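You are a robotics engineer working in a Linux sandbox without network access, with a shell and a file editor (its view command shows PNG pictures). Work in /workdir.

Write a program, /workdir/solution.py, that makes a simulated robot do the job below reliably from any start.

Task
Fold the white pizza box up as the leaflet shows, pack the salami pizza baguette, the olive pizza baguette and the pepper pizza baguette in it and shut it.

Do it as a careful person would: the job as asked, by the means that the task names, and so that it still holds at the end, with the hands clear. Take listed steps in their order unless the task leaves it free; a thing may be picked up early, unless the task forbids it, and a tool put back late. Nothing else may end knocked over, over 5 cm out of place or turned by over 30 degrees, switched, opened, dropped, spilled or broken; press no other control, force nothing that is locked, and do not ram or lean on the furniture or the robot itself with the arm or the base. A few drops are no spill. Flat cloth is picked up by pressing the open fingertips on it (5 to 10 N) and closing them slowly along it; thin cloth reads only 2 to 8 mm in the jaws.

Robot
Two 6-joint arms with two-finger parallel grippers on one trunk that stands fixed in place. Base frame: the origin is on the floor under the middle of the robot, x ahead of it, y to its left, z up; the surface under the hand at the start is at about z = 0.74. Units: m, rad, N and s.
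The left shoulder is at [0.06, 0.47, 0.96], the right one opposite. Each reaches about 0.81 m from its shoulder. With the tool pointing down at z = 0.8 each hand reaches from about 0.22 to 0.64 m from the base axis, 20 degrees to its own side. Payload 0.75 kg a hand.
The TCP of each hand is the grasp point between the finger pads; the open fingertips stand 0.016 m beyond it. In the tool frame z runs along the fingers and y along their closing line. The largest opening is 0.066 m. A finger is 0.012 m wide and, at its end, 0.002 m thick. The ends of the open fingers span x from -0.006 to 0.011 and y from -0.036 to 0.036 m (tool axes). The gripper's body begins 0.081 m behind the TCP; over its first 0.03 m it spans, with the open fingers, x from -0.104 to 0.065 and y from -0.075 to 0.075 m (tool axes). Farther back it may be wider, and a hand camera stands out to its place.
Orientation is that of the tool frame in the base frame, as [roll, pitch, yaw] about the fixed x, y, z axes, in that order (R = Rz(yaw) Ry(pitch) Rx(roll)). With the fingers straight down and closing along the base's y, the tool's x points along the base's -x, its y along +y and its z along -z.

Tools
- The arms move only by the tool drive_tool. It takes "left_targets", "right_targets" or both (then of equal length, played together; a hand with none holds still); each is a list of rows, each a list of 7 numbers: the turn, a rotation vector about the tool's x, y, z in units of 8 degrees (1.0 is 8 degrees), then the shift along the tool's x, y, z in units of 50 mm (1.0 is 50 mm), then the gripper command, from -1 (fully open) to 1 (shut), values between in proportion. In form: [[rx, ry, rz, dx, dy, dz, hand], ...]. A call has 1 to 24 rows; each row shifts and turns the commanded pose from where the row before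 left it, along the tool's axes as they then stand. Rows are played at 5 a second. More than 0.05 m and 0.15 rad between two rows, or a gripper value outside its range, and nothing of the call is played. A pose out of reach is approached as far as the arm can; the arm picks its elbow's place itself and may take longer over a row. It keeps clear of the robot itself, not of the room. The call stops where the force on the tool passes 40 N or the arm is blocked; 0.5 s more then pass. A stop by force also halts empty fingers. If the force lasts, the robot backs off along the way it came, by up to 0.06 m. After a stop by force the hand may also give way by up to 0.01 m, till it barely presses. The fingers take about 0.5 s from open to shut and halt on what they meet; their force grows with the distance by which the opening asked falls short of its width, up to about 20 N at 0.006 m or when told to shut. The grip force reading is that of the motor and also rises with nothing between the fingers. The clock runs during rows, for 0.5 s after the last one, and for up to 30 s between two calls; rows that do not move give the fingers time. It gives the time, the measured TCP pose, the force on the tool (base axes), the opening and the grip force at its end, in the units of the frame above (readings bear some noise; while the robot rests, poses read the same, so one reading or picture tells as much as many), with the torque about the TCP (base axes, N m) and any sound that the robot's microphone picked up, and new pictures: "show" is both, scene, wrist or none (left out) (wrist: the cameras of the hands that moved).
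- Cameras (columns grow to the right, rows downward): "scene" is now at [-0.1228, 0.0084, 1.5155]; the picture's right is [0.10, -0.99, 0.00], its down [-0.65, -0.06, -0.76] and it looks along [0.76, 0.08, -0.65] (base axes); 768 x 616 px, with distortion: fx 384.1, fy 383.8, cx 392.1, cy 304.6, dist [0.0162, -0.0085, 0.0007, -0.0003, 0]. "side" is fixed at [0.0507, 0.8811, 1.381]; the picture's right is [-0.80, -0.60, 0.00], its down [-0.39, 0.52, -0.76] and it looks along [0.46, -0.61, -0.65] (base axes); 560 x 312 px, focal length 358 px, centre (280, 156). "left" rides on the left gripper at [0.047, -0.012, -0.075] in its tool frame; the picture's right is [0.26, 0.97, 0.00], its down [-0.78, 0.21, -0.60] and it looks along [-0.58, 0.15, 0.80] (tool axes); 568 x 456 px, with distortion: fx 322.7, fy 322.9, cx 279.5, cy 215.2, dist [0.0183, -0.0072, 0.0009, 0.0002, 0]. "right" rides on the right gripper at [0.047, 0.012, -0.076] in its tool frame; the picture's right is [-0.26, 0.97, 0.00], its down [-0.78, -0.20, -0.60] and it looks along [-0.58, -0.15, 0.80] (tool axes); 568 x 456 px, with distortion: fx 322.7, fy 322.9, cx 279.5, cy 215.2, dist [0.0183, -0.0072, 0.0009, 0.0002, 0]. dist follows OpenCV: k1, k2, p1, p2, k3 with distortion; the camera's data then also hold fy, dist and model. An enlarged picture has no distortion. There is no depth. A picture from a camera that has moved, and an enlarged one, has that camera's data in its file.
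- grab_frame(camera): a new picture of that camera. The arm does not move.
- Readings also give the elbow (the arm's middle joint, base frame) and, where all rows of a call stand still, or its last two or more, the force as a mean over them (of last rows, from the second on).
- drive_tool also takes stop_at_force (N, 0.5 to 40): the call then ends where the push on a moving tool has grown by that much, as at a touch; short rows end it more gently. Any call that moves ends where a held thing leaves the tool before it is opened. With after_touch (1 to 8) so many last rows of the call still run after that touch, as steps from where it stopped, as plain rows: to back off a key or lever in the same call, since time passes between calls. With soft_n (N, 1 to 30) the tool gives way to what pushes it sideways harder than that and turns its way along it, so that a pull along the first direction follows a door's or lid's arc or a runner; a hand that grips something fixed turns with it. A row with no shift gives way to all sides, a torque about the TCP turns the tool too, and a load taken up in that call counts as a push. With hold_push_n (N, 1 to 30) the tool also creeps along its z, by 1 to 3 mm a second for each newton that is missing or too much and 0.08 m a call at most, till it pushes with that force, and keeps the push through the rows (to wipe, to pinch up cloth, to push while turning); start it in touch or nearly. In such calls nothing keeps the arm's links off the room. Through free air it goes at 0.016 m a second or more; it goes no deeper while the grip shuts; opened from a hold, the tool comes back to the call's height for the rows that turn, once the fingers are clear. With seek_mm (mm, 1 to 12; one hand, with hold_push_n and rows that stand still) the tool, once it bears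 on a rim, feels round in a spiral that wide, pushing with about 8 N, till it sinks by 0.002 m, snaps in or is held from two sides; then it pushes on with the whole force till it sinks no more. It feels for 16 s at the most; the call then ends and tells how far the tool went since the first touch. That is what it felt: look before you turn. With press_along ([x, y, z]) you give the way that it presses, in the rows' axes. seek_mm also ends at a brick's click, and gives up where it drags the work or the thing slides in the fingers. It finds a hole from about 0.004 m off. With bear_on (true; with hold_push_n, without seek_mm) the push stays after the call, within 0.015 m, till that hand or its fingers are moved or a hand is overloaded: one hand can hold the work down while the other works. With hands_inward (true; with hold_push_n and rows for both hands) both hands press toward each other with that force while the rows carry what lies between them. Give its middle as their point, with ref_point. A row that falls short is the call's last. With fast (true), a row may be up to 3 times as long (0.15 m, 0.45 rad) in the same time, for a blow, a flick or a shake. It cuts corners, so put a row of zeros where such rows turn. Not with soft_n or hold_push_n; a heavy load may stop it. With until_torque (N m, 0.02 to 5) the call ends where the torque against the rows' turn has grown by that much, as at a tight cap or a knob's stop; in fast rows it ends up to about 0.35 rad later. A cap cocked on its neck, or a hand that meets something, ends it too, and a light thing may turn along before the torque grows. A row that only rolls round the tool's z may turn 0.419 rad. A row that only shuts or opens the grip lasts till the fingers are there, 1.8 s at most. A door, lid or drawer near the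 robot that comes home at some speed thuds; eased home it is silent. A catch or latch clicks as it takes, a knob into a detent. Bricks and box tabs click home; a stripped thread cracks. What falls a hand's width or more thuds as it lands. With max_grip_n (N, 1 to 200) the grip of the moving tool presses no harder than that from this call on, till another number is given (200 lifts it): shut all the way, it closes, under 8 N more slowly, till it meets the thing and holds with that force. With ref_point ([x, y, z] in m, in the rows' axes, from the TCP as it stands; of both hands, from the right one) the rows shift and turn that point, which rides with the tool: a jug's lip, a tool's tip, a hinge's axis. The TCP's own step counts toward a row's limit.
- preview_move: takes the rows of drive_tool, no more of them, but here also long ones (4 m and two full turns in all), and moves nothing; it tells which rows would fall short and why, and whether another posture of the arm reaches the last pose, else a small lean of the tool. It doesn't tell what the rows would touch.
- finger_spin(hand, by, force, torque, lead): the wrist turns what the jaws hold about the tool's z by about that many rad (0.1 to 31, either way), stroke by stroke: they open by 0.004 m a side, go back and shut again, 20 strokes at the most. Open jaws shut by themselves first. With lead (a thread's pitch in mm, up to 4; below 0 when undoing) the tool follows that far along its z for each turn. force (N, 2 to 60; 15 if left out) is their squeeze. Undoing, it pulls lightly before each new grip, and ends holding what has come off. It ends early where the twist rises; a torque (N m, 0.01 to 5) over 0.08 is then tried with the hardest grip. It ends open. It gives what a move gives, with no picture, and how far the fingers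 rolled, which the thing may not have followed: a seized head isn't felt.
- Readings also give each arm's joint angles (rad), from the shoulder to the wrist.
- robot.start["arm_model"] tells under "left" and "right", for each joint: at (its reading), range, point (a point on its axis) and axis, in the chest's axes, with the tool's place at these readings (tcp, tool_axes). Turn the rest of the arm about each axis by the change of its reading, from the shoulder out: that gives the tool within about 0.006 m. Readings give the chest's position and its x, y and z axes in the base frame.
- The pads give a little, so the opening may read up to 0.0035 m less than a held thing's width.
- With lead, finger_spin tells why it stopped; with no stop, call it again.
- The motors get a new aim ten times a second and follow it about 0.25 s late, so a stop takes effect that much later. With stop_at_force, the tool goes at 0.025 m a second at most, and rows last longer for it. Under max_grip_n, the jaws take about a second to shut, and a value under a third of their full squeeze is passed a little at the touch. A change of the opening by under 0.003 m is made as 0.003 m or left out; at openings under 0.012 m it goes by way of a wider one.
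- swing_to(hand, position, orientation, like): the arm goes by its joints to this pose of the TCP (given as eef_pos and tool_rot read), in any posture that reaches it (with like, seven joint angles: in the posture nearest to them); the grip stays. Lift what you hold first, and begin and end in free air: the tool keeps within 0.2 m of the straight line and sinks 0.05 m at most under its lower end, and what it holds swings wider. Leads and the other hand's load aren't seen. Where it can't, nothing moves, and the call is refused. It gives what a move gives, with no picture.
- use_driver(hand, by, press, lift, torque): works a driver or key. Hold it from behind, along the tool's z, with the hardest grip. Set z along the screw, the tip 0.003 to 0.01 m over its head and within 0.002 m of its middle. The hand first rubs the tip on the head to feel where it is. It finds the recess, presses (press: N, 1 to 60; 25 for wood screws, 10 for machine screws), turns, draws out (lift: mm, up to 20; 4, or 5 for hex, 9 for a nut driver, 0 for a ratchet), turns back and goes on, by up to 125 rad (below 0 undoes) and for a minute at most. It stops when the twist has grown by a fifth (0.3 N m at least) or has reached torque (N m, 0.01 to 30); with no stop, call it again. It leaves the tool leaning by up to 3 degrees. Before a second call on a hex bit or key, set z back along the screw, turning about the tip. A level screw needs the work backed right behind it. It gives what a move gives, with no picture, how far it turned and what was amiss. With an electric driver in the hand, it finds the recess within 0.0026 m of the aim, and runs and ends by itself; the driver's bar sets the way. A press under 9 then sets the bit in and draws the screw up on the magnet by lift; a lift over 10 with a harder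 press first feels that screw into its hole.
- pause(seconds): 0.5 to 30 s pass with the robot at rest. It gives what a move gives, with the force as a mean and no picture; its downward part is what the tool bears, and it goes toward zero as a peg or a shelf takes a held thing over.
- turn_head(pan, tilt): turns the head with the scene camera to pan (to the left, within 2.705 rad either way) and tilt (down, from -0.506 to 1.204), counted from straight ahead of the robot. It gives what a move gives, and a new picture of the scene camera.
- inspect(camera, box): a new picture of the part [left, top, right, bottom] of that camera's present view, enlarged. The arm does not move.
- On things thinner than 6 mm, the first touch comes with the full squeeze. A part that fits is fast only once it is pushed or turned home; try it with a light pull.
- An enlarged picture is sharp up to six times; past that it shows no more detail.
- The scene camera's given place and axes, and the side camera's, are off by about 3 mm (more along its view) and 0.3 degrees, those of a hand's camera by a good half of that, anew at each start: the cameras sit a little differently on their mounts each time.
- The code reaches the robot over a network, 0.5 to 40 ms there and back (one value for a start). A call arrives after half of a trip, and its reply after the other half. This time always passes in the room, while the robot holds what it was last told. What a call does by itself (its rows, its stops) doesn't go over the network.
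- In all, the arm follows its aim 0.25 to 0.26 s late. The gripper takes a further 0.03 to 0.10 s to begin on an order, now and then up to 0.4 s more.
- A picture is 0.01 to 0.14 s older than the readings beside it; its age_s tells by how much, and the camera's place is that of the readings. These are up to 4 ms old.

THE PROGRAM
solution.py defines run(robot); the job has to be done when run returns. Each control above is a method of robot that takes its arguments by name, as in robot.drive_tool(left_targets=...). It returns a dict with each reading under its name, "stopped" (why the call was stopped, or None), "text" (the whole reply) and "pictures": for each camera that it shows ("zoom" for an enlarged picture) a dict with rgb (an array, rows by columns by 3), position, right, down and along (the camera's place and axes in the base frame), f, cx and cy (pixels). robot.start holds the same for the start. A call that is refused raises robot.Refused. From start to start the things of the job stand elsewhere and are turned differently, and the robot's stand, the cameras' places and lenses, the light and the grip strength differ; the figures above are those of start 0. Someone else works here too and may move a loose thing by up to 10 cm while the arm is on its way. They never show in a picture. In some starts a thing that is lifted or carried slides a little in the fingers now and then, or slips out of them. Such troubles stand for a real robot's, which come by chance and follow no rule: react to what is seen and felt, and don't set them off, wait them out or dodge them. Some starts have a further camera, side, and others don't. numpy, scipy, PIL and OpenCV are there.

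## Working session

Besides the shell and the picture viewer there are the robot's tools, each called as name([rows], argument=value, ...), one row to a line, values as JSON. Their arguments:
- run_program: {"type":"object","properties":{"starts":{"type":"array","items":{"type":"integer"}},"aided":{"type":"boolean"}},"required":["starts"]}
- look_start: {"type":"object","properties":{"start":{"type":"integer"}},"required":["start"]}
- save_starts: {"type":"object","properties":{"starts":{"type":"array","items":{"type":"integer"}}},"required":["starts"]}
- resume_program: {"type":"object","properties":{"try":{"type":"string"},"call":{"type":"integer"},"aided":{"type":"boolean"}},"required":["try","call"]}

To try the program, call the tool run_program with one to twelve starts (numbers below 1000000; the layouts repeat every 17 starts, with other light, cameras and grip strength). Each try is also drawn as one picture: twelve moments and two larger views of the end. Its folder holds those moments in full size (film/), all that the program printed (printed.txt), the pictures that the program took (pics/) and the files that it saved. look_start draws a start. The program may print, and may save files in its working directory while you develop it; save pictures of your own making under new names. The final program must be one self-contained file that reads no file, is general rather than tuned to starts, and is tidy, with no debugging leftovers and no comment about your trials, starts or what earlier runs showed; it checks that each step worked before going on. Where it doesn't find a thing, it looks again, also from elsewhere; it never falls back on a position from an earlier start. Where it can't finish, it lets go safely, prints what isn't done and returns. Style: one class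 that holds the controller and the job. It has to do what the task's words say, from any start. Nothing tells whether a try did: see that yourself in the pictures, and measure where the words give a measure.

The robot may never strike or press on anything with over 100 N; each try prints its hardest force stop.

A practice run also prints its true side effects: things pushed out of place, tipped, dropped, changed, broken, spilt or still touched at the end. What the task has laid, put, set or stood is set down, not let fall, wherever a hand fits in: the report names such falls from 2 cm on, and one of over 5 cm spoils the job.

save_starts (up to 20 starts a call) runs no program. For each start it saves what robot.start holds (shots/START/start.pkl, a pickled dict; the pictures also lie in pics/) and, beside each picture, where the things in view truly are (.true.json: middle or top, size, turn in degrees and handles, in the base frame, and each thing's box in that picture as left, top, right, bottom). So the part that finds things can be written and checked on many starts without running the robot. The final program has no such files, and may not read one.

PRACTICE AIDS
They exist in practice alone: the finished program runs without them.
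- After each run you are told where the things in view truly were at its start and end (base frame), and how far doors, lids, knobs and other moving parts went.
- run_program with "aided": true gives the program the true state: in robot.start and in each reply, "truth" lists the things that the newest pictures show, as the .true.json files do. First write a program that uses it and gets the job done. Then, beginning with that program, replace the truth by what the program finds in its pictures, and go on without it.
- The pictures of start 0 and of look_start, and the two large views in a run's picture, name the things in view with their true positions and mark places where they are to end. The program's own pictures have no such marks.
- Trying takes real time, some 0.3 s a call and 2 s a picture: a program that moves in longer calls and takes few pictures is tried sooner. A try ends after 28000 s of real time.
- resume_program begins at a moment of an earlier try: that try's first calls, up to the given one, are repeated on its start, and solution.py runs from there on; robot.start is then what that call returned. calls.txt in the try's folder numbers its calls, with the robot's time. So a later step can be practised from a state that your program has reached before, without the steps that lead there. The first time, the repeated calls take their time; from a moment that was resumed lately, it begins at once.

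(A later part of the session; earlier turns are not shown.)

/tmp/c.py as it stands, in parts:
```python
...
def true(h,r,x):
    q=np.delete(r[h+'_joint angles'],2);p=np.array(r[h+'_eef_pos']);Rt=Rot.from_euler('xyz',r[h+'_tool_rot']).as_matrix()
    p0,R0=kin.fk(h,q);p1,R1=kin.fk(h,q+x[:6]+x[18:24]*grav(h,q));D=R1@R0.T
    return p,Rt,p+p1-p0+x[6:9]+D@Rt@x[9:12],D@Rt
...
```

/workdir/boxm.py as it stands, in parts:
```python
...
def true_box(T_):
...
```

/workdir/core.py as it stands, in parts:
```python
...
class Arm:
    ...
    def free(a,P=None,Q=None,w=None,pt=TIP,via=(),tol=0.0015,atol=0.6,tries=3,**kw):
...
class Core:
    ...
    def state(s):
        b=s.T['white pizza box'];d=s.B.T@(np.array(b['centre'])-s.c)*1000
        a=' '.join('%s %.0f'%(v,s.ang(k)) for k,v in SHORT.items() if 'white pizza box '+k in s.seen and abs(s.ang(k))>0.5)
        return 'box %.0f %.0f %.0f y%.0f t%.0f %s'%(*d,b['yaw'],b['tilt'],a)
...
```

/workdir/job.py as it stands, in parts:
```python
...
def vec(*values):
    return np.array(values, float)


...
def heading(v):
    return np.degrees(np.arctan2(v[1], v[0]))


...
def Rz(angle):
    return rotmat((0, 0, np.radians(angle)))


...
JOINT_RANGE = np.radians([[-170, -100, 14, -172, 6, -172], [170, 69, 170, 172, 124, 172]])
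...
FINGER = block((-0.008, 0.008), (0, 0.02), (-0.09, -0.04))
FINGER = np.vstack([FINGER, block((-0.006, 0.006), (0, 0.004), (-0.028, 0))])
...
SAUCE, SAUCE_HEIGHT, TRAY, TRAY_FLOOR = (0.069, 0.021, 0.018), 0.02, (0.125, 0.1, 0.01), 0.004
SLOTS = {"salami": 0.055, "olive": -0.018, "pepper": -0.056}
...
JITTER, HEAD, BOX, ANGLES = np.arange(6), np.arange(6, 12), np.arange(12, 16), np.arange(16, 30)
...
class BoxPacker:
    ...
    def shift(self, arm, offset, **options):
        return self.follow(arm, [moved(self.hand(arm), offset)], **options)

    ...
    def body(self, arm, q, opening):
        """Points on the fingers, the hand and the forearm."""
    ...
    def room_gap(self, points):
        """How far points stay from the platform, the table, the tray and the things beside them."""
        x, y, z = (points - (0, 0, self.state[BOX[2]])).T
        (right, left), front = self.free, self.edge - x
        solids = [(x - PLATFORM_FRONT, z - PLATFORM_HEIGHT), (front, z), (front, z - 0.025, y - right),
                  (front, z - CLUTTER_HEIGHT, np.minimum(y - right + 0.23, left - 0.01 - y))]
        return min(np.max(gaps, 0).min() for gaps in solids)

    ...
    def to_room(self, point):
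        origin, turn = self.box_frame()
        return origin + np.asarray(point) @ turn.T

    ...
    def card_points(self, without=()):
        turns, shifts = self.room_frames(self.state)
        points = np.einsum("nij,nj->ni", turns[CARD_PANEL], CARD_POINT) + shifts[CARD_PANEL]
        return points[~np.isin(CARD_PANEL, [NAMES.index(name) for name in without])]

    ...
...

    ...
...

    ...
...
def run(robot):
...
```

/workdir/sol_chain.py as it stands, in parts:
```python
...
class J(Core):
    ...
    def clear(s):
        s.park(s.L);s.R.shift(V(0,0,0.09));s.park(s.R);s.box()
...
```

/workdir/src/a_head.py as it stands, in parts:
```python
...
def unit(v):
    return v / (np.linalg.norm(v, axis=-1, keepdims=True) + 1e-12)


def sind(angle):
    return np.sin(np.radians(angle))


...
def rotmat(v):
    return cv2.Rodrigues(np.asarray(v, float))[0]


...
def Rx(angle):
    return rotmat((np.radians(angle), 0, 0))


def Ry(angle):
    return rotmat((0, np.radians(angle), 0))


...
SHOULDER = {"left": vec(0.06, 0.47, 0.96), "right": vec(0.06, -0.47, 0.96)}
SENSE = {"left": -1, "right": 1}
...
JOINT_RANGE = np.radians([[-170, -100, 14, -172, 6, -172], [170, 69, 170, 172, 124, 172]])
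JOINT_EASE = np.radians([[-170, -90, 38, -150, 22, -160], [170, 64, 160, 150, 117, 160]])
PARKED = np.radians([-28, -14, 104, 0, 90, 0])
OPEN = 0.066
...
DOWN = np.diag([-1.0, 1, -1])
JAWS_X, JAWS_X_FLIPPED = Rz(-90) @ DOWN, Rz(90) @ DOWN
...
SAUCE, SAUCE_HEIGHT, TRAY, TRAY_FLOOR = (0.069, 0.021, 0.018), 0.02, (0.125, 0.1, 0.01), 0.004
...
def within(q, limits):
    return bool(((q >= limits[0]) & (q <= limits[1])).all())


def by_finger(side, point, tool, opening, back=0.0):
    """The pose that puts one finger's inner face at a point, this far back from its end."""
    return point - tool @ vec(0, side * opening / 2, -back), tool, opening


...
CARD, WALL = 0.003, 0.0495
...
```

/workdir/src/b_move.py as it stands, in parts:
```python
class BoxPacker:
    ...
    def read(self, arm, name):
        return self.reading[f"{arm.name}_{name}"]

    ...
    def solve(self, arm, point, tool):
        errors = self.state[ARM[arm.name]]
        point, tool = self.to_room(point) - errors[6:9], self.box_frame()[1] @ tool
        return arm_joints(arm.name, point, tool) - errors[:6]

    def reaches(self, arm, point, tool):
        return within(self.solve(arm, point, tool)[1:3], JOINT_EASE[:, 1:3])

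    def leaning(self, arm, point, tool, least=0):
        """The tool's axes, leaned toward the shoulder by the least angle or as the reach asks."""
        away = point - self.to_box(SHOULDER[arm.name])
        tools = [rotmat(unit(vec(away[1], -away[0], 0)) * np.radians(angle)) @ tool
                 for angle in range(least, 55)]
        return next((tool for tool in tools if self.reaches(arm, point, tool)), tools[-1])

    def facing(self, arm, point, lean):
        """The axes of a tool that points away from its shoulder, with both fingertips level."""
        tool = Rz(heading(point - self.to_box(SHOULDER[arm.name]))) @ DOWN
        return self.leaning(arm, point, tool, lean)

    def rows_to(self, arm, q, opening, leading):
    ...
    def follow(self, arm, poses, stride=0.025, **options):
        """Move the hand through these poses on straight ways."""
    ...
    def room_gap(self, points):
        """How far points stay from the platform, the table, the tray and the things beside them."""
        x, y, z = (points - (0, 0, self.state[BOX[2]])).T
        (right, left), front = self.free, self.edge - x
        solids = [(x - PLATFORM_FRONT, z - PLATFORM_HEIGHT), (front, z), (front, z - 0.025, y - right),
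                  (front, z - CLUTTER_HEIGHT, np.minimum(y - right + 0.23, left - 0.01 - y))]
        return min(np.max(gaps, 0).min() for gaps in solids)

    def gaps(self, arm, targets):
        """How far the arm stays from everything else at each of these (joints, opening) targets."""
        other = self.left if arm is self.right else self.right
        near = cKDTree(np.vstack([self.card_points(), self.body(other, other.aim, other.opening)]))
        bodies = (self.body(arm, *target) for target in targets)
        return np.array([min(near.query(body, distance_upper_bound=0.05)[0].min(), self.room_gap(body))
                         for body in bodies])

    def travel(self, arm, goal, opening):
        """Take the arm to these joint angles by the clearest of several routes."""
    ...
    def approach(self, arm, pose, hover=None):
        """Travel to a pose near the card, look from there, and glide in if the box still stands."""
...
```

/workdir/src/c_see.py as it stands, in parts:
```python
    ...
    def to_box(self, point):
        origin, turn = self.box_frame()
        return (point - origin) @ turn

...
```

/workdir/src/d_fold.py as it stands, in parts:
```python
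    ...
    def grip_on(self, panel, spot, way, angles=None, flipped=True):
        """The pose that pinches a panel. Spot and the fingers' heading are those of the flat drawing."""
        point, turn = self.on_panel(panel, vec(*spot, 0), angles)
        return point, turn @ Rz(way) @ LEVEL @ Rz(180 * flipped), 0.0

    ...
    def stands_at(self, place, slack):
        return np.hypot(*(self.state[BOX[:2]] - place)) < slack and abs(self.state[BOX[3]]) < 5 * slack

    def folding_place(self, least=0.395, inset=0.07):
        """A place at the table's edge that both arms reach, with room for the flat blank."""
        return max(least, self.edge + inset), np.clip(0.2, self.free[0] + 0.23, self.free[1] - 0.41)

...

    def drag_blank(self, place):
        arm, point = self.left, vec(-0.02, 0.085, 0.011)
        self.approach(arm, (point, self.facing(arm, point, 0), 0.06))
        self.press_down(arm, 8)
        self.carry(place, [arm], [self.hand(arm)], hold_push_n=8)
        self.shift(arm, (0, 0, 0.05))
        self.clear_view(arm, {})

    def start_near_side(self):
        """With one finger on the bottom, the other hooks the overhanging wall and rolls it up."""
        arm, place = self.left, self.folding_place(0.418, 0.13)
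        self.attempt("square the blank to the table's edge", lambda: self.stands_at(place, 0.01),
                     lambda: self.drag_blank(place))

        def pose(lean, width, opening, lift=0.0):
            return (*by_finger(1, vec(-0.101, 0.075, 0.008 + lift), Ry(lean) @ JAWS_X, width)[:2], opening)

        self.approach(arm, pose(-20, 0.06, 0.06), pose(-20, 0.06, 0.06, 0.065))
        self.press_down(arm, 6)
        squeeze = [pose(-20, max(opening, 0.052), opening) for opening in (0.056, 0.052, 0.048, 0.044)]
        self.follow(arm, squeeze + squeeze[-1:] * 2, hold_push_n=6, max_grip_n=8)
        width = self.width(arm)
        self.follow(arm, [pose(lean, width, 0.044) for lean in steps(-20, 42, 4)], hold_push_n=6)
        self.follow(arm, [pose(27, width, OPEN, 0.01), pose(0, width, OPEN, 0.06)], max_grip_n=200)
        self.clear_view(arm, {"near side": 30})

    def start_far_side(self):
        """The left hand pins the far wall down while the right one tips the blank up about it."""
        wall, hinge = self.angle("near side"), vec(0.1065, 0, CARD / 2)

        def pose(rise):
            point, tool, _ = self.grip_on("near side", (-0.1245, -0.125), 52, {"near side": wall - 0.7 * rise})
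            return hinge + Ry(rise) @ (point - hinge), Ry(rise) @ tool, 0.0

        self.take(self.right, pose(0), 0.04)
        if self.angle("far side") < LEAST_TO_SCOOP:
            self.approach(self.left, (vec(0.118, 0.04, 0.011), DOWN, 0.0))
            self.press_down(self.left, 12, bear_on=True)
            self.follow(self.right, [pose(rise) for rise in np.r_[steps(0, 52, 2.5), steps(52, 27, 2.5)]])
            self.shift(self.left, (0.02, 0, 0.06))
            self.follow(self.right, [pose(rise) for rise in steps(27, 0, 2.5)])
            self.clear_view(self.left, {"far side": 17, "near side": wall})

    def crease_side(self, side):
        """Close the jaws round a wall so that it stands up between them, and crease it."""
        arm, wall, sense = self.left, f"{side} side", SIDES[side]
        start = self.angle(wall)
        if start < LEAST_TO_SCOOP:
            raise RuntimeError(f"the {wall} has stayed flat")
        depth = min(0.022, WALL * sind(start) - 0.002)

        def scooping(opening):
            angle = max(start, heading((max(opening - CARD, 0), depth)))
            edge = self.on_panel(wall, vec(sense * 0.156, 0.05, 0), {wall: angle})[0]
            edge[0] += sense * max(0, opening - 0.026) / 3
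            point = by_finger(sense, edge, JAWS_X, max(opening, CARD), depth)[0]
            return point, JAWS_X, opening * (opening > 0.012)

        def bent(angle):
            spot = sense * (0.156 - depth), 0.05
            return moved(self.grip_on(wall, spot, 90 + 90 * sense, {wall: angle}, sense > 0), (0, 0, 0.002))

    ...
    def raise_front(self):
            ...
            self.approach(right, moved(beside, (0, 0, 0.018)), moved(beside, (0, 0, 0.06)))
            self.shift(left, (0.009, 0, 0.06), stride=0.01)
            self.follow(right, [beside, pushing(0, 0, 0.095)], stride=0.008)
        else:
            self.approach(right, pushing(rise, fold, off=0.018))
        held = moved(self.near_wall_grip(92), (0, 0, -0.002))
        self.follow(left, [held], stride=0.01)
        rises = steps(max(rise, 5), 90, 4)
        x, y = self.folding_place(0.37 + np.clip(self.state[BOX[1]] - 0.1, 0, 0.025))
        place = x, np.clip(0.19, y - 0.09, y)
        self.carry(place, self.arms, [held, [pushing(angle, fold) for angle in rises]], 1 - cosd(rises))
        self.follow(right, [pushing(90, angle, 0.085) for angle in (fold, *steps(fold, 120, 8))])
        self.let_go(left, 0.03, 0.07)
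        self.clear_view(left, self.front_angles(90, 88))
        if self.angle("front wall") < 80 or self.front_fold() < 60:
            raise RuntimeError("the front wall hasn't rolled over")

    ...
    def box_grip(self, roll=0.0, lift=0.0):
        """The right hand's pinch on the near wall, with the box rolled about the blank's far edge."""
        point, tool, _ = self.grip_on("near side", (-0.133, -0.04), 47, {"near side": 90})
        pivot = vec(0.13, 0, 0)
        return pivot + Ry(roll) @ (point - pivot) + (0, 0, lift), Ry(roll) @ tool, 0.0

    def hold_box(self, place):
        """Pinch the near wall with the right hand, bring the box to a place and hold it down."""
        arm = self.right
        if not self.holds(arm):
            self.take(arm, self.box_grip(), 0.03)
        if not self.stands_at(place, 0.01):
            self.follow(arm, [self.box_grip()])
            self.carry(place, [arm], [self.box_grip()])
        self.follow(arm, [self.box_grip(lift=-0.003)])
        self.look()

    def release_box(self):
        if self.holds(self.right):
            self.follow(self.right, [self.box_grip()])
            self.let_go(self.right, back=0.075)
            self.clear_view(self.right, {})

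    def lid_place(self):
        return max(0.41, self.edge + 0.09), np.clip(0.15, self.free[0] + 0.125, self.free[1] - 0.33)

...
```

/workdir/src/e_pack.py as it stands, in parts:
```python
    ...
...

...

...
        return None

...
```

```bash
        self.clear_view(self.left, {wing: 84, **{name: self.angle(name) for name in ("back wall", "lid", "flap")}})

    def fold_flap(self):
        self.attempt("raise the lid", self.lid_is_up, self.raise_lid)
        self.hold_box(self.lid_place())
        back, lid, start = map(self.angle, ("back wall", "lid", "flap"))

        def pose(angle):
            share = np.clip((angle - start) / 50, 0, 1) if not bent else 1
            return self.flap_grip(0.02, back + (42 - back) * share, lid + (13 - lid) * share, angle)

        bent = False
        self.take(self.left, pose(start), 0.04)
        self.crease(self.left, pose, start, 145, 95, 40)
        self.let_go(self.left, 0.03, 0.05)
        self.clear_view(self.left, {"back wall": 42, "lid": 16, "flap": 83})

    def fold_lid_edges(self):
        for side in ("near", "far"):
            self.attempt(f"fold the {side} wing in", lambda: self.angle(f"{side} wing") > 81.5,
                         lambda: self.fold_wing(side))
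        self.attempt("fold the flap in", lambda: self.angle("flap") > 74, self.fold_flap)

E
sed -i 's/            share = np.clip((angle - start) \/ 50, 0, 1) if not bent else 1/            share = np.clip((angle - start) \/ 50, 0, 1)/; /^        bent = False$/d' src/d_fold.py
cat > src/e_pack.py <<'E'
    # ---- Packing ----

    def from_room(self, point, tool, opening):
        return self.to_box(point), self.box_frame()[1].T @ tool, opening

    def baguette_grip(self, arm, point, yaw, pitch):
        """The open jaws round a baguette's middle, leaning along it toward the shoulder."""
        along = Rz(yaw)[:, 0] * np.sign(Rz(yaw)[:, 0] @ (point - SHOULDER[arm.name]))
        tip = point + (0, 0, TRAY_FLOOR + 0.0025 + 0.004 * sind(pitch))
        return self.from_room(tip, Rz(heading(along)) @ Ry(-pitch) @ DOWN, OPEN)

    def slot_grip(self, arm, kind, pitch, box):
        turn = rotmat((0, 0, box[3]))
        slot = box[:3] + turn @ vec(SLOTS[kind], 0.007 * SENSE[arm.name], CARD - TRAY_FLOOR)
        return self.baguette_grip(arm, slot, heading(turn[:, 1]), pitch)

    def packing_way(self, kind, point, yaw, box):
        """The arm and the least pitch with which one grip takes a baguette to its slot, if any."""
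        for pitch, arm in product((0, 10, 18, 26), self.arms):
            poses = self.baguette_grip(arm, point, yaw, pitch), self.slot_grip(arm, kind, pitch, box)
            if all(self.reaches(arm, *moved(pose, (0, 0, lift))[:2]) for pose in poses for lift in (0, LIFT)):
                return arm, pitch
        return None

    def arrange(self, food):
        """Move the box, and the tray as little as will do, till each baguette can go to its slot."""
        shifts = [vec(-back, aside, 0) for back, aside in product(np.arange(0, 0.16, 0.015), repeat=2)]
        for shift in sorted(shifts, key=np.linalg.norm) if self.tray else shifts[:1]:
            if shift.any() and self.tray[0][0] + shift[0] < self.edge + 0.11:
                continue
            box = vec(max(0.395, self.edge + 0.075), self.free[0] + shift[1] + 0.125, self.state[BOX[2]], 0)
            if box[1] < self.free[1] - 0.3 and all(
                    self.packing_way(kind, point + shift * self.on_tray(point), yaw, box + (0.004, 0.004, 0, 0))
                    for kind, (point, yaw) in food.items()):
                if not self.stands_at(box[:2], 0.008):
                    self.hold_box(box[:2])
                    self.release_box()
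                if shift.any():
                    self.drag_tray(shift + 0.008 * unit(shift) * (1, 0, 0))
                return
        raise RuntimeError("a baguette is out of reach")

    def on_tray(self, point):
        return bool(self.tray) and outside(((point - self.tray[0]) @ Rz(self.tray[1]))[:2], TRAY) < 0

    def drag_tray(self, shift):
        """Slide the tray by two fingertips that press on a free strip of its floor."""
        food = self.find_food()
        if not self.tray:
            raise RuntimeError("the tray can't be made out")
        middle, yaw = self.tray
        strips = [middle + Rz(yaw) @ vec(along, 0, 0) for along in np.arange(-0.07, 0, 0.002)]
        strip = max(strips[::-1], key=lambda p: min([0.04] + [
            outside(((p - point) @ Rz(turn))[:2], SAUCE) for point, turn in food.values()]))
        for pitch, arm in product((0, 8, 16, 24), self.arms[::-1]):
            poses = [self.from_room(strip + way + (0, 0, 0.012), Rz(yaw) @ Ry(-pitch) @ DOWN, 0.06)
                     for way in (0, shift)]
            if all(self.reaches(arm, *pose[:2]) for pose in poses):
                break
        hover = moved(poses[0], (0, 0, 0.07))
        self.travel(arm, self.solve(arm, *hover[:2]), hover[2])
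        view = self.hand_view(arm)
        for point, turn in food.values():
            if outside(((strip - point) @ Rz(turn))[:2], SAUCE) < 0.03:
                self.sight_baguette(view, point, turn)
        self.arrive(arm, moved(poses[0], (0, 0, 0.02)))
        self.follow(arm, poses[:1], stride=0.006)
        self.press_down(arm, 9)
        self.follow(arm, poses[1:], stride=0.007, hold_push_n=9)
        self.shift(arm, (0, 0, 0.06))
        self.park(arm)
        self.find_food()
        self.tray_moved = self.tray_moved + (self.tray[0] - middle if self.tray else shift)

    def sight_baguette(self, view, point, yaw, height=SAUCE_HEIGHT):
        """Place a baguette exactly by a hand's camera."""
        matches = self.outlines(view, view.sauce, SAUCE, point, 0.03, yaw + np.arange(-12, 13), height, 0.001)
        if not matches or matches[0][0] < 0.2:
            raise RuntimeError("the baguette isn't where it was")
        return matches[0][1:]

    def grasp_baguette(self, arm, point, yaw, pitch):
        hover = moved(self.baguette_grip(arm, point, yaw, pitch), (0, 0, LIFT))
        self.travel(arm, self.solve(arm, *hover[:2]), OPEN)
        pose = self.baguette_grip(arm, *self.sight_baguette(self.hand_view(arm), point, yaw), pitch)
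        self.arrive(arm, moved(pose, (0, 0, 0.028)))
        self.follow(arm, [pose], stride=0.006)
        for _ in range(3):
            self.set_jaws(arm, [0] * 8, max_grip_n=4.5)
            if self.width(arm) < 0.052:
                break
            self.shift(arm, (0, 0, 0.002))
        self.follow(arm, [(*moved(self.hand(arm), (0, 0, LIFT))[:2], 0.0)], stride=0.012)
        self.check_load(arm)

    def check_load(self, arm):
        if not 0.036 < self.width(arm) < 0.054:
            raise RuntimeError("the baguette isn't in the hand")

    def pack(self, kind):
        """Take one baguette from the tray and set it down in its slot."""
        self.look()
        food = self.find_food()
        wanted = {name: food[name] for name in SLOTS if name in food and not self.in_box(food[name][0])}
        if kind not in wanted:
            raise RuntimeError(f"the {kind} baguette is not to be seen")
        if not all(self.packing_way(name, *at, self.state[BOX]) for name, at in wanted.items()):
            self.arrange(wanted)
            wanted = self.find_food()
        way = kind in wanted and self.packing_way(kind, *wanted[kind], self.state[BOX])
        if not way:
            raise RuntimeError(f"the {kind} baguette is out of reach")
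        arm, pitch = way
        self.grasp_baguette(arm, *wanted[kind], pitch)
        for _ in range(2):
            slot = (*self.slot_grip(arm, kind, pitch, self.state[BOX])[:2], 0.0)
            self.follow(arm, [moved(slot, (0, 0, LIFT))], stride=0.015)
            self.look()
        self.arrive(arm, moved(slot, (0, 0, 0.03)))
        self.check_load(arm)
        self.follow(arm, [slot], stride=0.005)
        if kind == "olive":
            self.shift(arm, (0.022, 0, 0), stride=0.004, may_stop=True)
        self.set_jaws(arm, [self.width(arm) + 0.008] * 4, max_grip_n=200)
        self.shift(arm, (0, 0, LIFT), stride=0.012)
        self.clear_view(arm, {})

    def in_box(self, point):
        return np.abs(self.to_box(point)[:2]).max() < 0.085

    def is_packed(self, kind):
        food = self.find_food()
        return kind in food and self.in_box(food[kind][0])

    # ---- Step 9: shutting ----

    def behind_lid(self, back, lid, out=0.09, off=0.005):
        """The left hand's shut fingers on the outside of the lid, this far out from its hinge."""
        point = self.on_panel("lid", vec(0, 0.1559 + out, -off), {"back wall": back, "lid": lid})[0]
        slope = back + lid
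        tool = Rx(min(slope - 132, -22 - 0.6 * np.clip(slope - 135, 0, 25))) @ Ry(-15) @ DOWN
        return point, self.leaning(self.left, point, tool), 0.0

    def push_lid(self, first, last, out):
        self.follow(self.left, [self.behind_lid(90, lid, out) for lid in steps(first, last, 3)])
        point = self.hand(self.left, self.joints(self.left))[0]
        if np.linalg.norm(point - self.hand(self.left)[0]) > 0.013:
            raise RuntimeError("the lid catches")

    def shut_lid(self):
        """The left hand pushes the lid down; the right one backs the box and tucks the flap in."""
        left, right = self.arms

        def at_front(y, z):
            return vec(-0.02, y, z), Rx(40) @ JAWS_X_FLIPPED, 0.0

        self.fold_lid_edges()
        self.hold_box((self.edge + 0.125, self.lid_place()[1]))
        back, lid = self.angle("back wall"), self.angle("lid")
        self.approach(left, self.behind_lid(back, lid, off=0.02), self.behind_lid(back, lid, 0.13, 0.06))
        self.follow(left, [self.behind_lid(back + (90 - back) * share, lid + (25 - lid) * share)
                           for share in steps(0, 1, 0.08)])
        self.push_lid(25, 37, 0.09)
        self.let_go(right, 0.024, 0.09)
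        self.follow(right, [at_front(-0.135, 0.08), at_front(-0.13, 0.04)])
        self.arrive(right, at_front(-0.114, 0.035))
        self.push_lid(37, 47, 0.09)
        self.push_lid(47, 57, 0.09)
        self.follow(left, [self.behind_lid(90, 57 + k, 0.09 + 0.008 * k) for k in range(1, 11)])
        self.follow(right, [at_front(-0.125, 0.04)])
        self.arrive(right, at_front(-0.125, 0.07))
        self.push_lid(67, 76, 0.17)
        self.follow(right, [at_front(-0.092, 0.07)], stride=0.005)
        self.push_lid(76, 84, 0.17)
        self.follow(right, [at_front(-0.125, 0.07), at_front(-0.125, 0.04)])
        self.follow(left, [self.behind_lid(90, lid, 0.17) for lid in steps(84, 93, 2)])
        self.wait(10)
        self.shift(left, (0, 0, 0.06), stride=0.01)
        self.shift(right, (0, -0.02, 0.06))
        self.expect({"back wall": 90, "lid": 90, "flap": 90, "near wing": 90, "far wing": 90})
        self.park(right)
        self.wait(10)
        self.clear_view(left, {})

    def is_shut(self):
        return self.angle("back wall") + self.angle("lid") > 175 and self.angle("flap") > 80

    # ---- The job ----

    def survey(self):
        """Find the box and the table, and learn the arms' errors from views of the flat blank."""
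        for arm in self.arms:
            self.park(arm)
        self.find_box()
        self.measure_table(self.zoom_on(self.card_points(), 0.2))
        self.find_food()
        views = {"left": [((-0.05, 0.3, 0.09), Rx(-45) @ Ry(-22) @ DOWN), ((0.06, 0.1, 0.09), Ry(-45) @ JAWS_X),
                          ((-0.08, 0.08, 0.08), Ry(40) @ JAWS_X), ((0, -0.08, 0.08), JAWS_X_FLIPPED)],
                 "right": [((-0.05, -0.2, 0.15), Rz(60) @ Ry(-38) @ DOWN),
                           ((-0.06, -0.12, 0.08), Rx(27) @ JAWS_X_FLIPPED)]}
        for arm in self.arms:
            for point, tool in views[arm.name]:
                q = self.solve(arm, vec(*point), self.leaning(arm, vec(*point), tool))
                if within(q, JOINT_RANGE):
                    self.travel(arm, q, OPEN)
                    self.look(arm)
            self.park(arm)
        self.surveyed = True

    def back_off(self):
        """Set down what is held, let go, park the arms and look at everything anew."""
        for arm in self.arms:
            if np.abs(arm.aim - PARKED).max() > 0.1:
                self.take_over(arm)
                arm.adrift = True
                if arm.opening == 0 and self.width(arm) > 0.03:
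                    drop = max(self.hand(arm)[0][2] - 0.007, 0)
                    self.shift(arm, (0, 0, -drop), stride=0.004, stop_at_force=6, may_stop=True)
                self.set_jaws(arm, [min(OPEN, self.width(arm) + 0.015)] * 3, max_grip_n=200, may_stop=True)
                self.follow(arm, [drawn_back(self.hand(arm), 0.07)], stride=0.012, may_stop=True)
                arm.adrift = True
        self.unseen.update(HINGE)
        for arm in self.arms:
            self.park(arm)
        self.find_box()

    def attempt(self, aim, done, step):
        """Repeat a step until a look shows it done, backing off whenever it misses."""
        for _ in range(TRIES):
            if done():
                return
            try:
                step()
            except RuntimeError as miss:
                print(f"Trying to {aim}: {miss}.")
                self.back_off()
        if not done():
            raise RuntimeError(f"could not {aim}")

    def plan(self):
        """What is to be done in order: its name, how to tell that it is done, and how to do it."""
        def stands(hinge, least):
            return lambda: self.angle(hinge) > least

        return [
            ("survey the table", lambda: self.surveyed, self.survey),
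            ("raise the near side wall", stands("near side", 72), self.raise_near_side),
            ("raise the far side wall", stands("far side", 80), self.raise_far_side),
            ("set the near side wall upright", stands("near side", 80), self.raise_near_side),
            ("fold the ears in", lambda: not self.open_ears(), self.fold_ears),
            ("lock the front wall", lambda: self.angle("front wall") > 82 and self.front_fold() > 150,
             self.lock_front),
            ("raise the lid", self.lid_is_up, self.raise_lid),
            ("fold the wings and the flap in", lambda: min(map(self.angle, NAMES[-3:])) > 74,
             self.fold_lid_edges),
            ("let go of the box", lambda: not self.holds(self.right), self.release_box),
            *[(f"pack the {kind} baguette", partial(self.is_packed, kind), partial(self.pack, kind))
              for kind in SLOTS],
            ("put the tray back", lambda: np.linalg.norm(self.tray_moved) < 0.02,
             lambda: self.drag_tray(-self.tray_moved)),
            ("shut the lid", self.is_shut, self.shut_lid),
        ]

    def run(self):
        plan = self.plan()
        for number, step in enumerate(plan):
            try:
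                self.attempt(*step)
            except RuntimeError as failure:
                print(f"Stopped: {failure}. Not done: {', '.join(aim for aim, *_ in plan[number:])}.")
                return
        print("The box is folded, packed and shut.")


def run(robot):
    BoxPacker(robot).run()
E
python3 - <<'E'
s=open('/workdir/src/b_move.py').read()
s=s.replace('''    def check_pinch(self, arm):
        if not 0.0009 < self.width(arm) < 0.007:
''','''    def holds(self, arm):
        return 0.0009 < self.width(arm) < 0.007

    def check_pinch(self, arm):
        if not self.holds(arm):
''').replace("self.travel(arm, PARKED, arm.opening)","self.travel(arm, PARKED, max(arm.opening, 0.03))").replace("        self.packed = []\n","        self.scene, self.surveyed = robot.start[\"pictures\"][\"scene\"], False\n")
open('/workdir/src/b_move.py','w').write(s)
s=open('/workdir/src/a_head.py').read()
s=s.replace('from itertools','from functools import partial\nfrom itertools').replace('''"pepper": -0.056}
''','''"pepper": -0.056}
LIFT = 0.08
''').replace('SIDES = {"far": 1, "near": -1}\n','SIDES = {"far": 1, "near": -1}\nLEAST_TO_SCOOP = 11\nTRIES = 4\n')
open('/workdir/src/a_head.py','w').write(s)
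E
cat > mk.sh <<'E'
#!/bin/bash
cd /workdir; cat src/a_head.py src/b_move.py src/c_see.py src/d_fold.py src/e_pack.py > job.py; python3 -m pyflakes job.py 2>/dev/null; python3 -c "import job"
E
chmod +x mk.sh; ./mk.sh; wc job.py
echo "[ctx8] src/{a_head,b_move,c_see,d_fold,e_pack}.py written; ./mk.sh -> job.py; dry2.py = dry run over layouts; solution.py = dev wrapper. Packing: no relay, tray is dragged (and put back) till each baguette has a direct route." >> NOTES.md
```

```text
 1513  8862 76529 job.py
```

```bash
cd /workdir; cat > dry2.py <<'E'
"""dry run of job.py on a perfect robot: python3 dry2.py layouts..."""
import sys,pickle,json,glob,traceback,collections
from job import *
import job,boxm
np.set_printoptions(precision=0,suppress=True,linewidth=190)
EDGE={0:.34,7:.335,13:.34}
class Dry(BoxPacker):
    def __init__(s,i):
        st=pickle.load(open('/workdir/shots/%d/start.pkl'%i,'rb'));s.i=i;s.init=True
        T={t['name']:t for f in glob.glob('/workdir/shots/%s/pics/*.true.json'%i) for t in (lambda j:j if isinstance(j,list) else j['things'])(json.load(open(f)))}
        super().__init__(SimpleNamespace(start=st));s.init=False
        c,B=boxm.true_box(T);s.state[BOX]=(*c,np.radians(heading(B[:,0])))
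        t=T.get('baking tray',{'centre':[.543,-.168],'yaw':90});s.tray0=[vec(*t['centre'][:2],.74),t['yaw']%180-90];s.food={}
        for k,n in enumerate(SLOTS):
            t=T.get(n+' pizza baguette',{'centre':[.463+.08*k,-.168],'yaw':90});s.food[n]=(vec(*t['centre'][:2],.74),t['yaw']%180)
        s.worst={};s.notes=[];s.rows=0
        for a in s.arms: a.pinched=False
    def note(s,k,v,limit):
        st=[f.name for f in traceback.extract_stack() if f.filename.endswith('job.py') and f.name not in('run','attempt','<lambda>','follow','shift','set_jaws','arrive','crease','approach','take','press_down','raise_near_side','raise_far_side','fold_lid_edges','fold_ears','clear_view','let_go','pinch')]
        k=('/'.join(st[-2:] if st[-1] in('travel','carry') else st[-1:]),k)
        if v<limit: s.worst[k]=min(s.worst.get(k,9e9),v)
    def joints(s,a): return super().joints(a) if s.init else a.aim
    def call(s,*a,**k): return {}
    def regain(s,a): a.adrift=False
    def width(s,a): return 0.047 if a.opening==0 and getattr(s,'loaded',0) else (0.002 if a.pinched else 0) if a.opening==0 else a.opening
    def check_pinch(s,a): a.pinched=True
    def let_go(s,a,*x,**k): a.pinched=False;super().let_go(a,*x,**k)
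    def play(s,arms,courses,**k):
        s.heard='click click'
        for n,ts in enumerate(zip(*courses)):
            s.rows+=1
            for a,(q,w) in zip(arms,ts):
                j=np.degrees(np.abs(q-a.aim)).max();s.note(a.name[0]+' jump',-j,-22)
                a.aim=q;a.opening=w
                m=np.degrees(np.minimum(q-JOINT_RANGE[0],JOINT_RANGE[1]-q));m[2]-=14;m[4]-=4*(q[4]<1);s.note('%s q%d'%(a.name[0],m.argmin()),m.min(),2.5)
            if n%2 and n<len(courses[0])-1: continue
            B=[s.body(a,a.aim,a.opening) for a in s.arms]
            s.note('hands',cKDTree(B[0]).query(B[1],distance_upper_bound=.03)[0].min()*1000,20)
            for a in arms: s.note(a.name[0]+' room',s.room_gap(B[a is s.right][2*len(FINGER):])*1000,10)
        return True
    def look(s,arm=None): s.unseen.clear()
    def find_box(s): pass
    def zoom_on(s,*a): pass
    def hand_view(s,a): pass
    def measure_table(s,v):
        s.edge=EDGE.get(s.i,.293);s.find_food();s.free=s.free[0],max(s.free[0]+0.70,s.card_points()[:,1].max()+0.015)
    def find_food(s):
        s.tray=list(s.tray0);s.free=s.tray[0][1]+np.abs(Rz(s.tray[1])[1,:2])@TRAY[:2],s.free[1]
        return dict(s.food)
    def sight_baguette(s,v,p,y,h=0): return p,y
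    def drag_tray(s,shift):
        orig=s.press_down
        def pd(*a,**k):
            s.food={k:(p+shift*s.on_tray(p),y) for k,(p,y) in s.food.items()};s.tray0[0]=s.tray0[0]+shift
        s.press_down=pd;super().drag_tray(shift);del s.press_down;s.notes.append('tray %s'%(shift[:2]*1000))
    def grasp_baguette(s,a,p,y,pitch): s.loaded=1;s.notes.append('%s%d'%(a.name[0],pitch));super().grasp_baguette(a,p,y,pitch)
    def pack(s,kind): super().pack(kind);s.loaded=0;s.food[kind]=(s.to_room((SLOTS[kind],0,0)),90)
    def is_packed(s,kind): return getattr(s,'p'+kind,0) or s.in_box(s.food[kind][0]) and (setattr(s,'p'+kind,1) or 1)
    def carry(s,place,*a,**k): s.notes.append('%s'%(np.array(place)*1000));super().carry(place,*a,**k)
    def back_off(s): raise SystemError(traceback.format_exc().split('\n')[-12:])
def one(i):
    s=Dry(i);err=''
    try: s.run()
    except SystemError as e: err='FAIL '+' < '.join(l.split(' in ')[-1] for l in e.args[0] if ' in ' in l)
    return 'L%d rows %d %s %s\n   %s'%(i,s.rows,' '.join(s.notes),err,'; '.join('%s %s %.0f'%(*k,v) for k,v in s.worst.items()))
if __name__=='__main__':
    from multiprocessing import Pool
    for r in Pool(2).map(one,[int(a) for a in sys.argv[1:]] or range(17),1): print(r)
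E
export OMP_NUM_THREADS=1; time python3 dry2.py 2 12 10 7
```

```text
Trying to fold the ears in: the right arm finds no free way.multiprocessing.pool.RemoteTraceback: 
"""
Traceback (most recent call last):
  File "/workdir/dry2.py", line 63, in one
    try: s.run()
         ~~~~~^^
  File "/workdir/job.py", line 1505, in run
    self.attempt(*step)
    ~~~~~~~~~~~~^^^^^^^
  File "/workdir/job.py", line 1470, in attempt
    step()
    ~~~~^^
  File "/workdir/job.py", line 1055, in fold_ears
    self.approach(self.right, pose, moved(pose, (0, 0, 0.06)))
    ~~~~~~~~~~~~~^^^^^^^^^^^^^^^^^^^^^^^^^^^^^^^^^^^^^^^^^^^^^
  File "/workdir/job.py", line 530, in approach
    self.follow(arm, [hover])
    ~~~~~~~~~~~^^^^^^^^^^^^^^
  File "/workdir/job.py", line 428, in follow
    return self.play([arm], [course], **options)
           ~~~~~~~~~^^^^^^^^^^^^^^^^^^^^^^^^^^^^
  File "/workdir/dry2.py", line 33, in play
    j=np.degrees(np.abs(q-a.aim)).max();s.note(a.name[0]+' jump',-j,-22)
                                        ~~~~~~^^^^^^^^^^^^^^^^^^^^^^^^^^
  File "/workdir/dry2.py", line 20, in note
    k=('/'.join(st[-2:] if st[-1] in('travel','carry') else st[-1:]),k)
                           ~~^^^^
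IndexError: list index out of range
"""

The above exception was the direct cause of the following exception:

Traceback (most recent call last):
  File "/workdir/dry2.py", line 68, in <module>
    for r in Pool(2).map(one,[int(a) for a in sys.argv[1:]] or range(17),1): print(r)
             ~~~~~~~~~~~^^^^^^^^^^^^^^^^^^^^^^^^^^^^^^^^^^^^^^^^^^^^^^^^^^^
IndexError: list index out of range

real	0m3.560s
user	0m6.362s
sys	0m0.098s
```

```bash
cd /workdir; sed -i "s/,'fold_lid_edges','fold_ears',/,'fold_lid_edges',/" dry2.py; python3 - <<'E'
s=open('/workdir/dry2.py').read()
s=s.replace("    def back_off(s)",'''    def travel(s,a,q,w):
        try: super().travel(a,q,w)
        except RuntimeError:
            s.notes.append('\\n   from %s gap %.0f to %s gap %.0f room %.0f'%(np.degrees(a.aim),s.gaps(a,[(a.aim,w)])[0]*1000,np.degrees(q),s.gaps(a,[(q,w)])[0]*1000,s.room_gap(s.body(a,q,w))*1000));raise
    def back_off(s)''')
open('/workdir/dry2.py','w').write(s)
E
export OMP_NUM_THREADS=1; time python3 dry2.py 2 12 10 7
```

```text
L2 rows 3084 [423. 244.] [395. 244.] [395. 190.] [410. 139.] [410. 150.] [395. 244.] tray [-48. 105.] l26 l0 l0 tray [  48. -105.] [418. 150.] 
   survey/travel l room -9; survey/travel l q4 2; start_near_side l jump -31; start_near_side l q4 2; start_far_side r room 6; crease_side l jump -23; crease_side r room 6; fold_front_ear hands 15; raise_front/travel r q4 -1; raise_front r q4 -9; raise_front r jump -30; raise_front/carry r q4 -6; fold_wing l q2 -1; drag_tray r room -17; shut_lid hands 12; push_lid hands 14
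L12 rows 837 [423.  95.] [395.  95.] 
   from [-28. -14. 104.   0.  90.   0.] gap 190 to [ 48.  24. 114.  -0.   6.  -0.] gap 67 room 67 FAIL approach < travel < travel
   
L10 rows 2925 [423. 334.] [395. 334.] [395. 244.] [410. 229.] [410. 229.] [395. 244.] tray [-37.  15.] l26 l10 l0 tray [ 37. -15.] [418. 229.] 
   survey/travel r q1 1; survey/travel r room 9; start_near_side/travel l q2 -1; start_near_side l q2 -2; start_near_side l jump -72; start_near_side l q4 -4; start_far_side r room 6; start_far_side r q2 -17; crease_side l q4 -2; crease_side l jump -42; crease_side r room 6; fold_front_ear hands 19; fold_wing l q2 2; grasp_baguette l room -11; drag_tray r room 6; shut_lid hands 12; push_lid hands 14
L7 rows 2171 [465. 284.] [405. 284.] [405. 194.] [425. 179.] [425. 179.] [410. 314.] 
   from [-28. -14. 104.   0.  90.   0.] gap 190 to [ 58.  73.  11. -19.  81.  53.] gap 54 room 54 FAIL drag_tray < travel < travel
   start_near_side l q4 -0; start_near_side l jump -46; crease_side l jump -30; fold_front_ear hands 16; raise_front r q4 -4; raise_front/carry r q4 1; fold_wing l q2 2; hold_box/carry r q1 -8; hold_box/carry r q2 -17; hold_box r q2 -17; release_box r q2 -17; release_box r jump -28; release_box r q1 2
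real	0m9.377s
user	0m15.585s
sys	0m0.154s
```

```bash
cd /workdir; cat > rep.py <<'E'
def rep(f,*pairs):
    f='/workdir/'+(f if f.endswith('.py') else 'src/'+{'a':'a_head','b':'b_move','c':'c_see','d':'d_fold','e':'e_pack'}[f]+'.py');s=open(f).read()
    for a,b in zip(pairs[::2],pairs[1::2]):
        assert s.count(a)==1,(s.count(a),a)
        s=s.replace(a,b)
    open(f,'w').write(s)
E
python3 - <<'E'
from rep import rep
rep('a','[[-170, -90, 38, -150, 22, -160], [170, 64, 160, 150, 117, 160]]','[[-170, -90, 34, -170, 21, -170], [170, 65.5, 165, 170, 120, 170]]')
rep('b','''    def facing(self, arm, point, lean):
        """The axes of a tool that points away from its shoulder, with both fingertips level."""
        tool = Rz(heading(point - self.to_box(SHOULDER[arm.name]))) @ DOWN
        return self.leaning(arm, point, tool, lean)
''','''    def facing(self, arm, point, least):
        """The axes of a tool with level fingertips that leans toward its side, easy on the joints."""
        away = heading(point - self.to_box(SHOULDER[arm.name]))
        tools = (Rz(away + SENSE[arm.name] * turn) @ Ry(-lean) @ DOWN
                 for lean in range(least, 55) for turn in range(0, 50, 3))
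        easy = (tool for tool in tools if within(self.solve(arm, point, tool), JOINT_EASE))
        return next(easy, Rz(away) @ Ry(-55) @ DOWN)
''','''    def leaning(self, arm, point, tool, least=0):
        """The tool's axes, leaned toward the shoulder by the least angle or as the reach asks."""
        away = point - self.to_box(SHOULDER[arm.name])
        tools = [rotmat(unit(vec(away[1], -away[0], 0)) * np.radians(angle)) @ tool
                 for angle in range(least, 55)]
''','''    def leaning(self, arm, point, tool):
        """The tool's axes, leaned toward the shoulder as far as the reach asks."""
        away = point - self.to_box(SHOULDER[arm.name])
        tools = [rotmat(unit(vec(away[1], -away[0], 0)) * np.radians(angle)) @ tool for angle in range(55)]
''','np.minimum(y - right + 0.23, left - 0.01 - y)','np.minimum(y - right + 0.25, left - 0.01 - y)')
rep('d','least=0.395, inset','least=0.402, inset',
'''    def drag_blank(''','''    def wall_spot(self):
        """Where along a side wall the left hand works, so that its wrist stays well bent."""
        return np.clip(0.25 - self.state[BOX[1]], -0.075, 0.06)

    def drag_blank(''',
'''            return (*by_finger(1, vec(-0.101, 0.075, 0.008 + lift), Ry(lean) @ JAWS_X, width)[:2], opening)
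''','''            return (*by_finger(1, vec(-0.101, y, 0.008 + lift), Ry(lean) @ JAWS_X, width)[:2], opening)
''','''        self.approach(arm, pose(-20, 0.06, 0.06)''','''        y = self.wall_spot()
        self.approach(arm, pose(-20, 0.06, 0.06)''',
'''        wall, hinge = self.angle("near side"), vec(0.1065, 0, CARD / 2)

        def pose(rise):
            point, tool, _ = self.grip_on("near side", (-0.1245, -0.125), 52, {"near side": wall - 0.7 * rise})
            return hinge + Ry(rise) @ (point - hinge), Ry(rise) @ tool, 0.0

''','''        wall, hinge = self.angle("near side") + 3, vec(0.1065, 0, CARD / 2)

        def pose(rise):
            for way in range(52, 53 + int(rise / 2)):
                point, tool, _ = self.grip_on("near side", (-0.1245, -0.128), way, {"near side": wall - 0.7 * rise})
                point, tool = hinge + Ry(rise) @ (point - hinge), Ry(rise) @ tool
                if self.reaches(self.right, point, tool):
                    break
            return point, tool, 0.0

''','{"far side": 17, "near side": wall}','{"far side": 17, "near side": 75}',
'''        depth = min(0.022, WALL * sind(start) - 0.002)
''','''        y, depth = self.wall_spot(), min(0.022, WALL * sind(start) - 0.002)
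''','vec(sense * 0.156, 0.05, 0)','vec(sense * 0.156, y, 0)','spot = sense * (0.156 - depth), 0.05','spot = sense * (0.156 - depth), y',
'0.37 + np.clip(self.state[BOX[1]] - 0.1, 0, 0.025)','0.375 + np.clip(self.state[BOX[1]] - 0.1, 0, 0.027)',
'np.clip(0.15, self.free[0] + 0.125, self.free[1] - 0.33)','np.clip(0.17, self.free[0] + 0.125, self.free[1] - 0.33)')
rep('e','''    def slot_grip(self, arm, kind, pitch, box):
        turn = rotmat((0, 0, box[3]))
        slot = box[:3] + turn @ vec(SLOTS[kind], 0.007 * SENSE[arm.name], CARD - TRAY_FLOOR)
        return self.baguette_grip(arm, slot, heading(turn[:, 1]), pitch)
''','''    def slot_grip(self, arm, kind, pitch, box):
        turn = rotmat((0, 0, box[3]))
        slot = box[:3] + turn @ vec(SLOTS[kind], 0.007 * SENSE[arm.name], CARD - TRAY_FLOOR)
        return self.baguette_grip(arm, slot, heading(turn[:, 1]), min(pitch, 26))
''','''        for pitch, arm in product((0, 10, 18, 26), self.arms):
            poses''','''        for pitch, arm in product((0, 10, 18, 26, 35), self.arms):
            if pitch > 26 and arm is self.left and box[1] - point[1] < 0.238:
                continue
            poses''',
'''        shifts = [vec(-back, aside, 0) for back, aside in product(np.arange(0, 0.16, 0.015), repeat=2)]
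        for shift in sorted(shifts, key=np.linalg.norm) if self.tray else shifts[:1]:
            if shift.any() and self.tray[0][0] + shift[0] < self.edge + 0.11:
                continue
            box = vec(max(0.395, self.edge + 0.075), self.free[0] + shift[1] + 0.125, self.state[BOX[2]], 0)
            if box[1] < self.free[1] - 0.3 and all(
                    self.packing_way(kind, point + shift * self.on_tray(point), yaw, box + (0.004, 0.004, 0, 0))
                    for kind, (point, yaw) in food.items()):
                if not self.stands_at(box[:2], 0.008):
                    self.hold_box(box[:2])
                    self.release_box()
                if shift.any():
                    self.drag_tray(shift + 0.008 * unit(shift) * (1, 0, 0))
                return
''','''        room = self.tray[0][0] - self.edge - 0.09 if self.tray else 0
        shifts = product(np.linspace(0, -max(room, 0), 13), np.linspace(0, 0.12 * bool(self.tray), 13), [0])
        for shift, gap in product(sorted(map(np.array, shifts), key=np.linalg.norm), (0.122, 0.142)):
            box = vec(max(0.378, self.edge + 0.075), self.free[0] + shift[1] + gap, self.state[BOX[2]], 0)
            if box[1] < min(self.free[1] - 0.3, 0.26) and all(
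                    self.packing_way(kind, point + (shift + (slack, 0, 0)) * self.on_tray(point), yaw,
                                     box + (slack, 0, 0, 0))
                    for kind, (point, yaw) in food.items() for slack in (0, 0.008)):
                if not self.stands_at(box[:2], 0.006):
                    self.hold_box(box[:2], 0.006)
                    self.release_box()
                if shift.any():
                    self.drag_tray(shift)
                return
''','((-0.05, 0.3, 0.09), Rx(-45)','((-0.05, 0.26, 0.11), Rx(-45)','if within(q, JOINT_RANGE):','if within(q, JOINT_EASE) and self.gaps(arm, [(q, OPEN)])[0] > 0.025:')
rep('d','def hold_box(self, place):','def hold_box(self, place, slack=0.012):','''        if not self.stands_at(place, 0.01):
            self.follow(arm, [self.box_grip()])''','''        if not self.stands_at(place, slack):
            self.follow(arm, [self.box_grip()])''','(-0.133, -0.04), 47','(-0.133, -0.045), 47')
rep('dry2.py',"    def drag_tray(s,shift):\n        orig=s.press_down\n        def pd(*a,**k):","    def drag_tray(s,shift):\n        def pd(*a,**k):")
E
./mk.sh; export OMP_NUM_THREADS=1; time python3 dry2.py
```

```text
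The box is folded, packed and shut.
The box is folded, packed and shut.
The box is folded, packed and shut.
The box is folded, packed and shut.
The box is folded, packed and shut.
The box is folded, packed and shut.
Trying to fold the ears in: the left arm finds no free way.
The box is folded, packed and shut.
The box is folded, packed and shut.
The box is folded, packed and shut.
The box is folded, packed and shut.
The box is folded, packed and shut.
The box is folded, packed and shut.
The box is folded, packed and shut.
The box is folded, packed and shut.
Trying to shut the lid: the left arm finds no free way.
The box is folded, packed and shut.
L0 rows 3145 [470. 232.] [410. 232.] [410. 190.] [430. 127.] [430. 170.] [415. 244.] tray [-122.  100.] l0 l10 l35 tray [ 122. -100.] [465. 170.] 
   lock_front hands 14; fold_wing l q2 2; drag_tray r room -24; shut_lid hands 12; push_lid hands 14
L1 rows 2997 [423. 297.] [402. 297.] [402. 207.] [410. 192.] [410. 192.] [378. 229.] tray [-12.  20.] l0 l10 l35 tray [ 12. -20.] [418. 192.] 
   start_far_side r room -2; crease_side r room -2; fold_front_ear hands 17; fold_wing l q2 -0; shut_lid hands 12; push_lid hands 14
L2 rows 3038 [423. 244.] [402. 244.] [402. 190.] [410. 139.] [410. 170.] [378. 196.] tray [-67.  60.] l35 l10 l0 tray [ 67. -60.] [418. 170.] 
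   start_far_side r room -2; crease_side r room -2; lock_front hands 10; fold_wing l q2 -1; drag_tray r room 2; shut_lid hands 12; push_lid hands 14
L3 rows 3083 [423. 200.] [402. 200.] [402. 190.] [410.  65.] [410. 170.] [378. 102.] tray [-88.  20.] l35 r26 r18 tray [ 88. -20.] [418. 170.] 
   lock_front hands 10; fold_wing l q2 -1; shut_lid hands 12; push_lid hands 14
L4 rows 3062 [423. 224.] [402. 224.] [402. 190.] [410. 119.] [410. 170.] [378. 126.] tray [-104.   10.] l10 l26 r26 tray [104. -10.] [418. 170.] 
   start_far_side r room -2; crease_side r room -2; lock_front hands 10; fold_wing l q2 -1; shut_lid hands 12; push_lid hands 14
L5 rows 3082 [423. 210.] [402. 210.] [402. 190.] [410. 105.] [410. 170.] [378. 112.] tray [-95.  10.] l26 r26 r18 tray [ 95. -10.] [418. 170.] 
   start_far_side r room -2; crease_side r room -2; lock_front hands 10; fold_wing l q2 -1; pack r q1 1; shut_lid hands 12; push_lid hands 14
L6 rows 3109 [423. 217.] [402. 217.] [402. 190.] [410. 112.] [410. 170.] [378. 109.] tray [-46.   0.] l26 r26 r18 tray [46. -0.] [418. 170.] 
   survey/travel l q2 -0; start_far_side r room -2; crease_side r room -2; lock_front hands 10; fold_wing l q2 -1; pack r q1 2; shut_lid hands 12; push_lid hands 14
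L7 rows 3085 [465. 284.] [405. 284.] [405. 194.] [425. 179.] [425. 179.] [410. 256.] tray [-82.  80.] l0 l0 l35 tray [ 82. -80.] [460. 179.] 
   fold_front_ear hands 16; lock_front hands 13; fold_wing l q2 2; hold_box r q1 2; drag_tray r room -14; shut_lid hands 12; push_lid hands 14
L8 rows 3105 [423. 206.] [402. 206.] [402. 190.] [410. 101.] [410. 170.] [378. 108.] tray [-34.  10.] l26 r26 r18 tray [ 34. -10.] [418. 170.] 
   start_far_side r room -2; crease_side r room -2; lock_front hands 10; fold_wing l q2 -1; pack r q1 2; shut_lid hands 12; push_lid hands 14
L9 rows 3109 [423. 220.] [402. 220.] [402. 190.] [410. 115.] [410. 170.] [378. 202.] tray [-59.  70.] l35 l10 l0 tray [ 59. -70.] [418. 170.] 
   start_far_side r room -2; crease_side r room -2; lock_front hands 10; fold_wing l q2 -1; drag_tray r room 2; shut_lid hands 12; push_lid hands 14
L10 rows 2890 [423. 334.] [402. 334.] [402. 244.] [410. 229.] [410. 229.] [378. 256.] tray [-16.  10.] l35 l18 l0 [418. 239.] 
   start_far_side r room -2; crease_side hands 3; crease_side r room -2; fold_front_ear hands 19; fold_wing l q2 2; grasp_baguette l room 9; shut_lid hands 12; push_lid hands 14
L11 rows 3082 [423. 211.] [402. 211.] [402. 190.] [410. 106.] [410. 170.] [378. 213.] tray [-92.  90.] l35 l10 l0 tray [ 92. -90.] [418. 170.] 
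   start_far_side r room -2; crease_side r room -2; lock_front hands 10; fold_wing l q2 -1; drag_tray r room -11; shut_lid hands 12; push_lid hands 14
L12 rows 1193 [423.  95.] [402.  95.] 
   from [-28. -14. 104.   0.  90.   0.] gap 190 to [ 42.  70.  21.  24.  60. 123.] gap 36 room 80 FAIL approach < travel < travel
   
L13 rows 3101 [470. 272.] [410. 272.] [410. 190.] [430. 167.] [430. 170.] [415. 234.] tray [-63.  50.] l0 l10 l35 tray [ 63. -50.] [465. 170.] 
   fold_front_ear hands 18; lock_front hands 14; fold_wing l q2 2; drag_tray r room 9; shut_lid hands 12; push_lid hands 14
L14 rows 2783 [423. 178.] [402. 178.] [402. 178.] [410.  13.] [410. 170.] [378.  10.] r10 r0 r10 [418. 170.] 
   from [-28. -14. 104.   0.  90.   0.] gap 190 to [-28.  33. 121.  72.  82. -68.] gap -2 room -2 FAIL approach < travel < travel
   lock_front hands 7; fold_wing l q2 -1
L15 rows 3067 [423. 265.] [402. 265.] [402. 190.] [410. 160.] [410. 170.] [378. 247.] tray [-107.   70.] l0 l10 l35 tray [107. -70.] [418. 170.] 
   start_far_side r room -2; crease_side r room -2; lock_front hands 10; fold_wing l q2 -1; drag_tray r room -5; shut_lid hands 12; push_lid hands 14
L16 rows 2962 [423. 200.] [402. 200.] [402. 190.] [410.  57.] [410. 170.] [378.  54.] r26 r10 r26 [418. 170.] 
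   lock_front hands 10; fold_wing l q2 -1; shut_lid hands 12; push_lid hands 14
real	0m43.631s
user	1m24.474s
sys	0m0.641s
```

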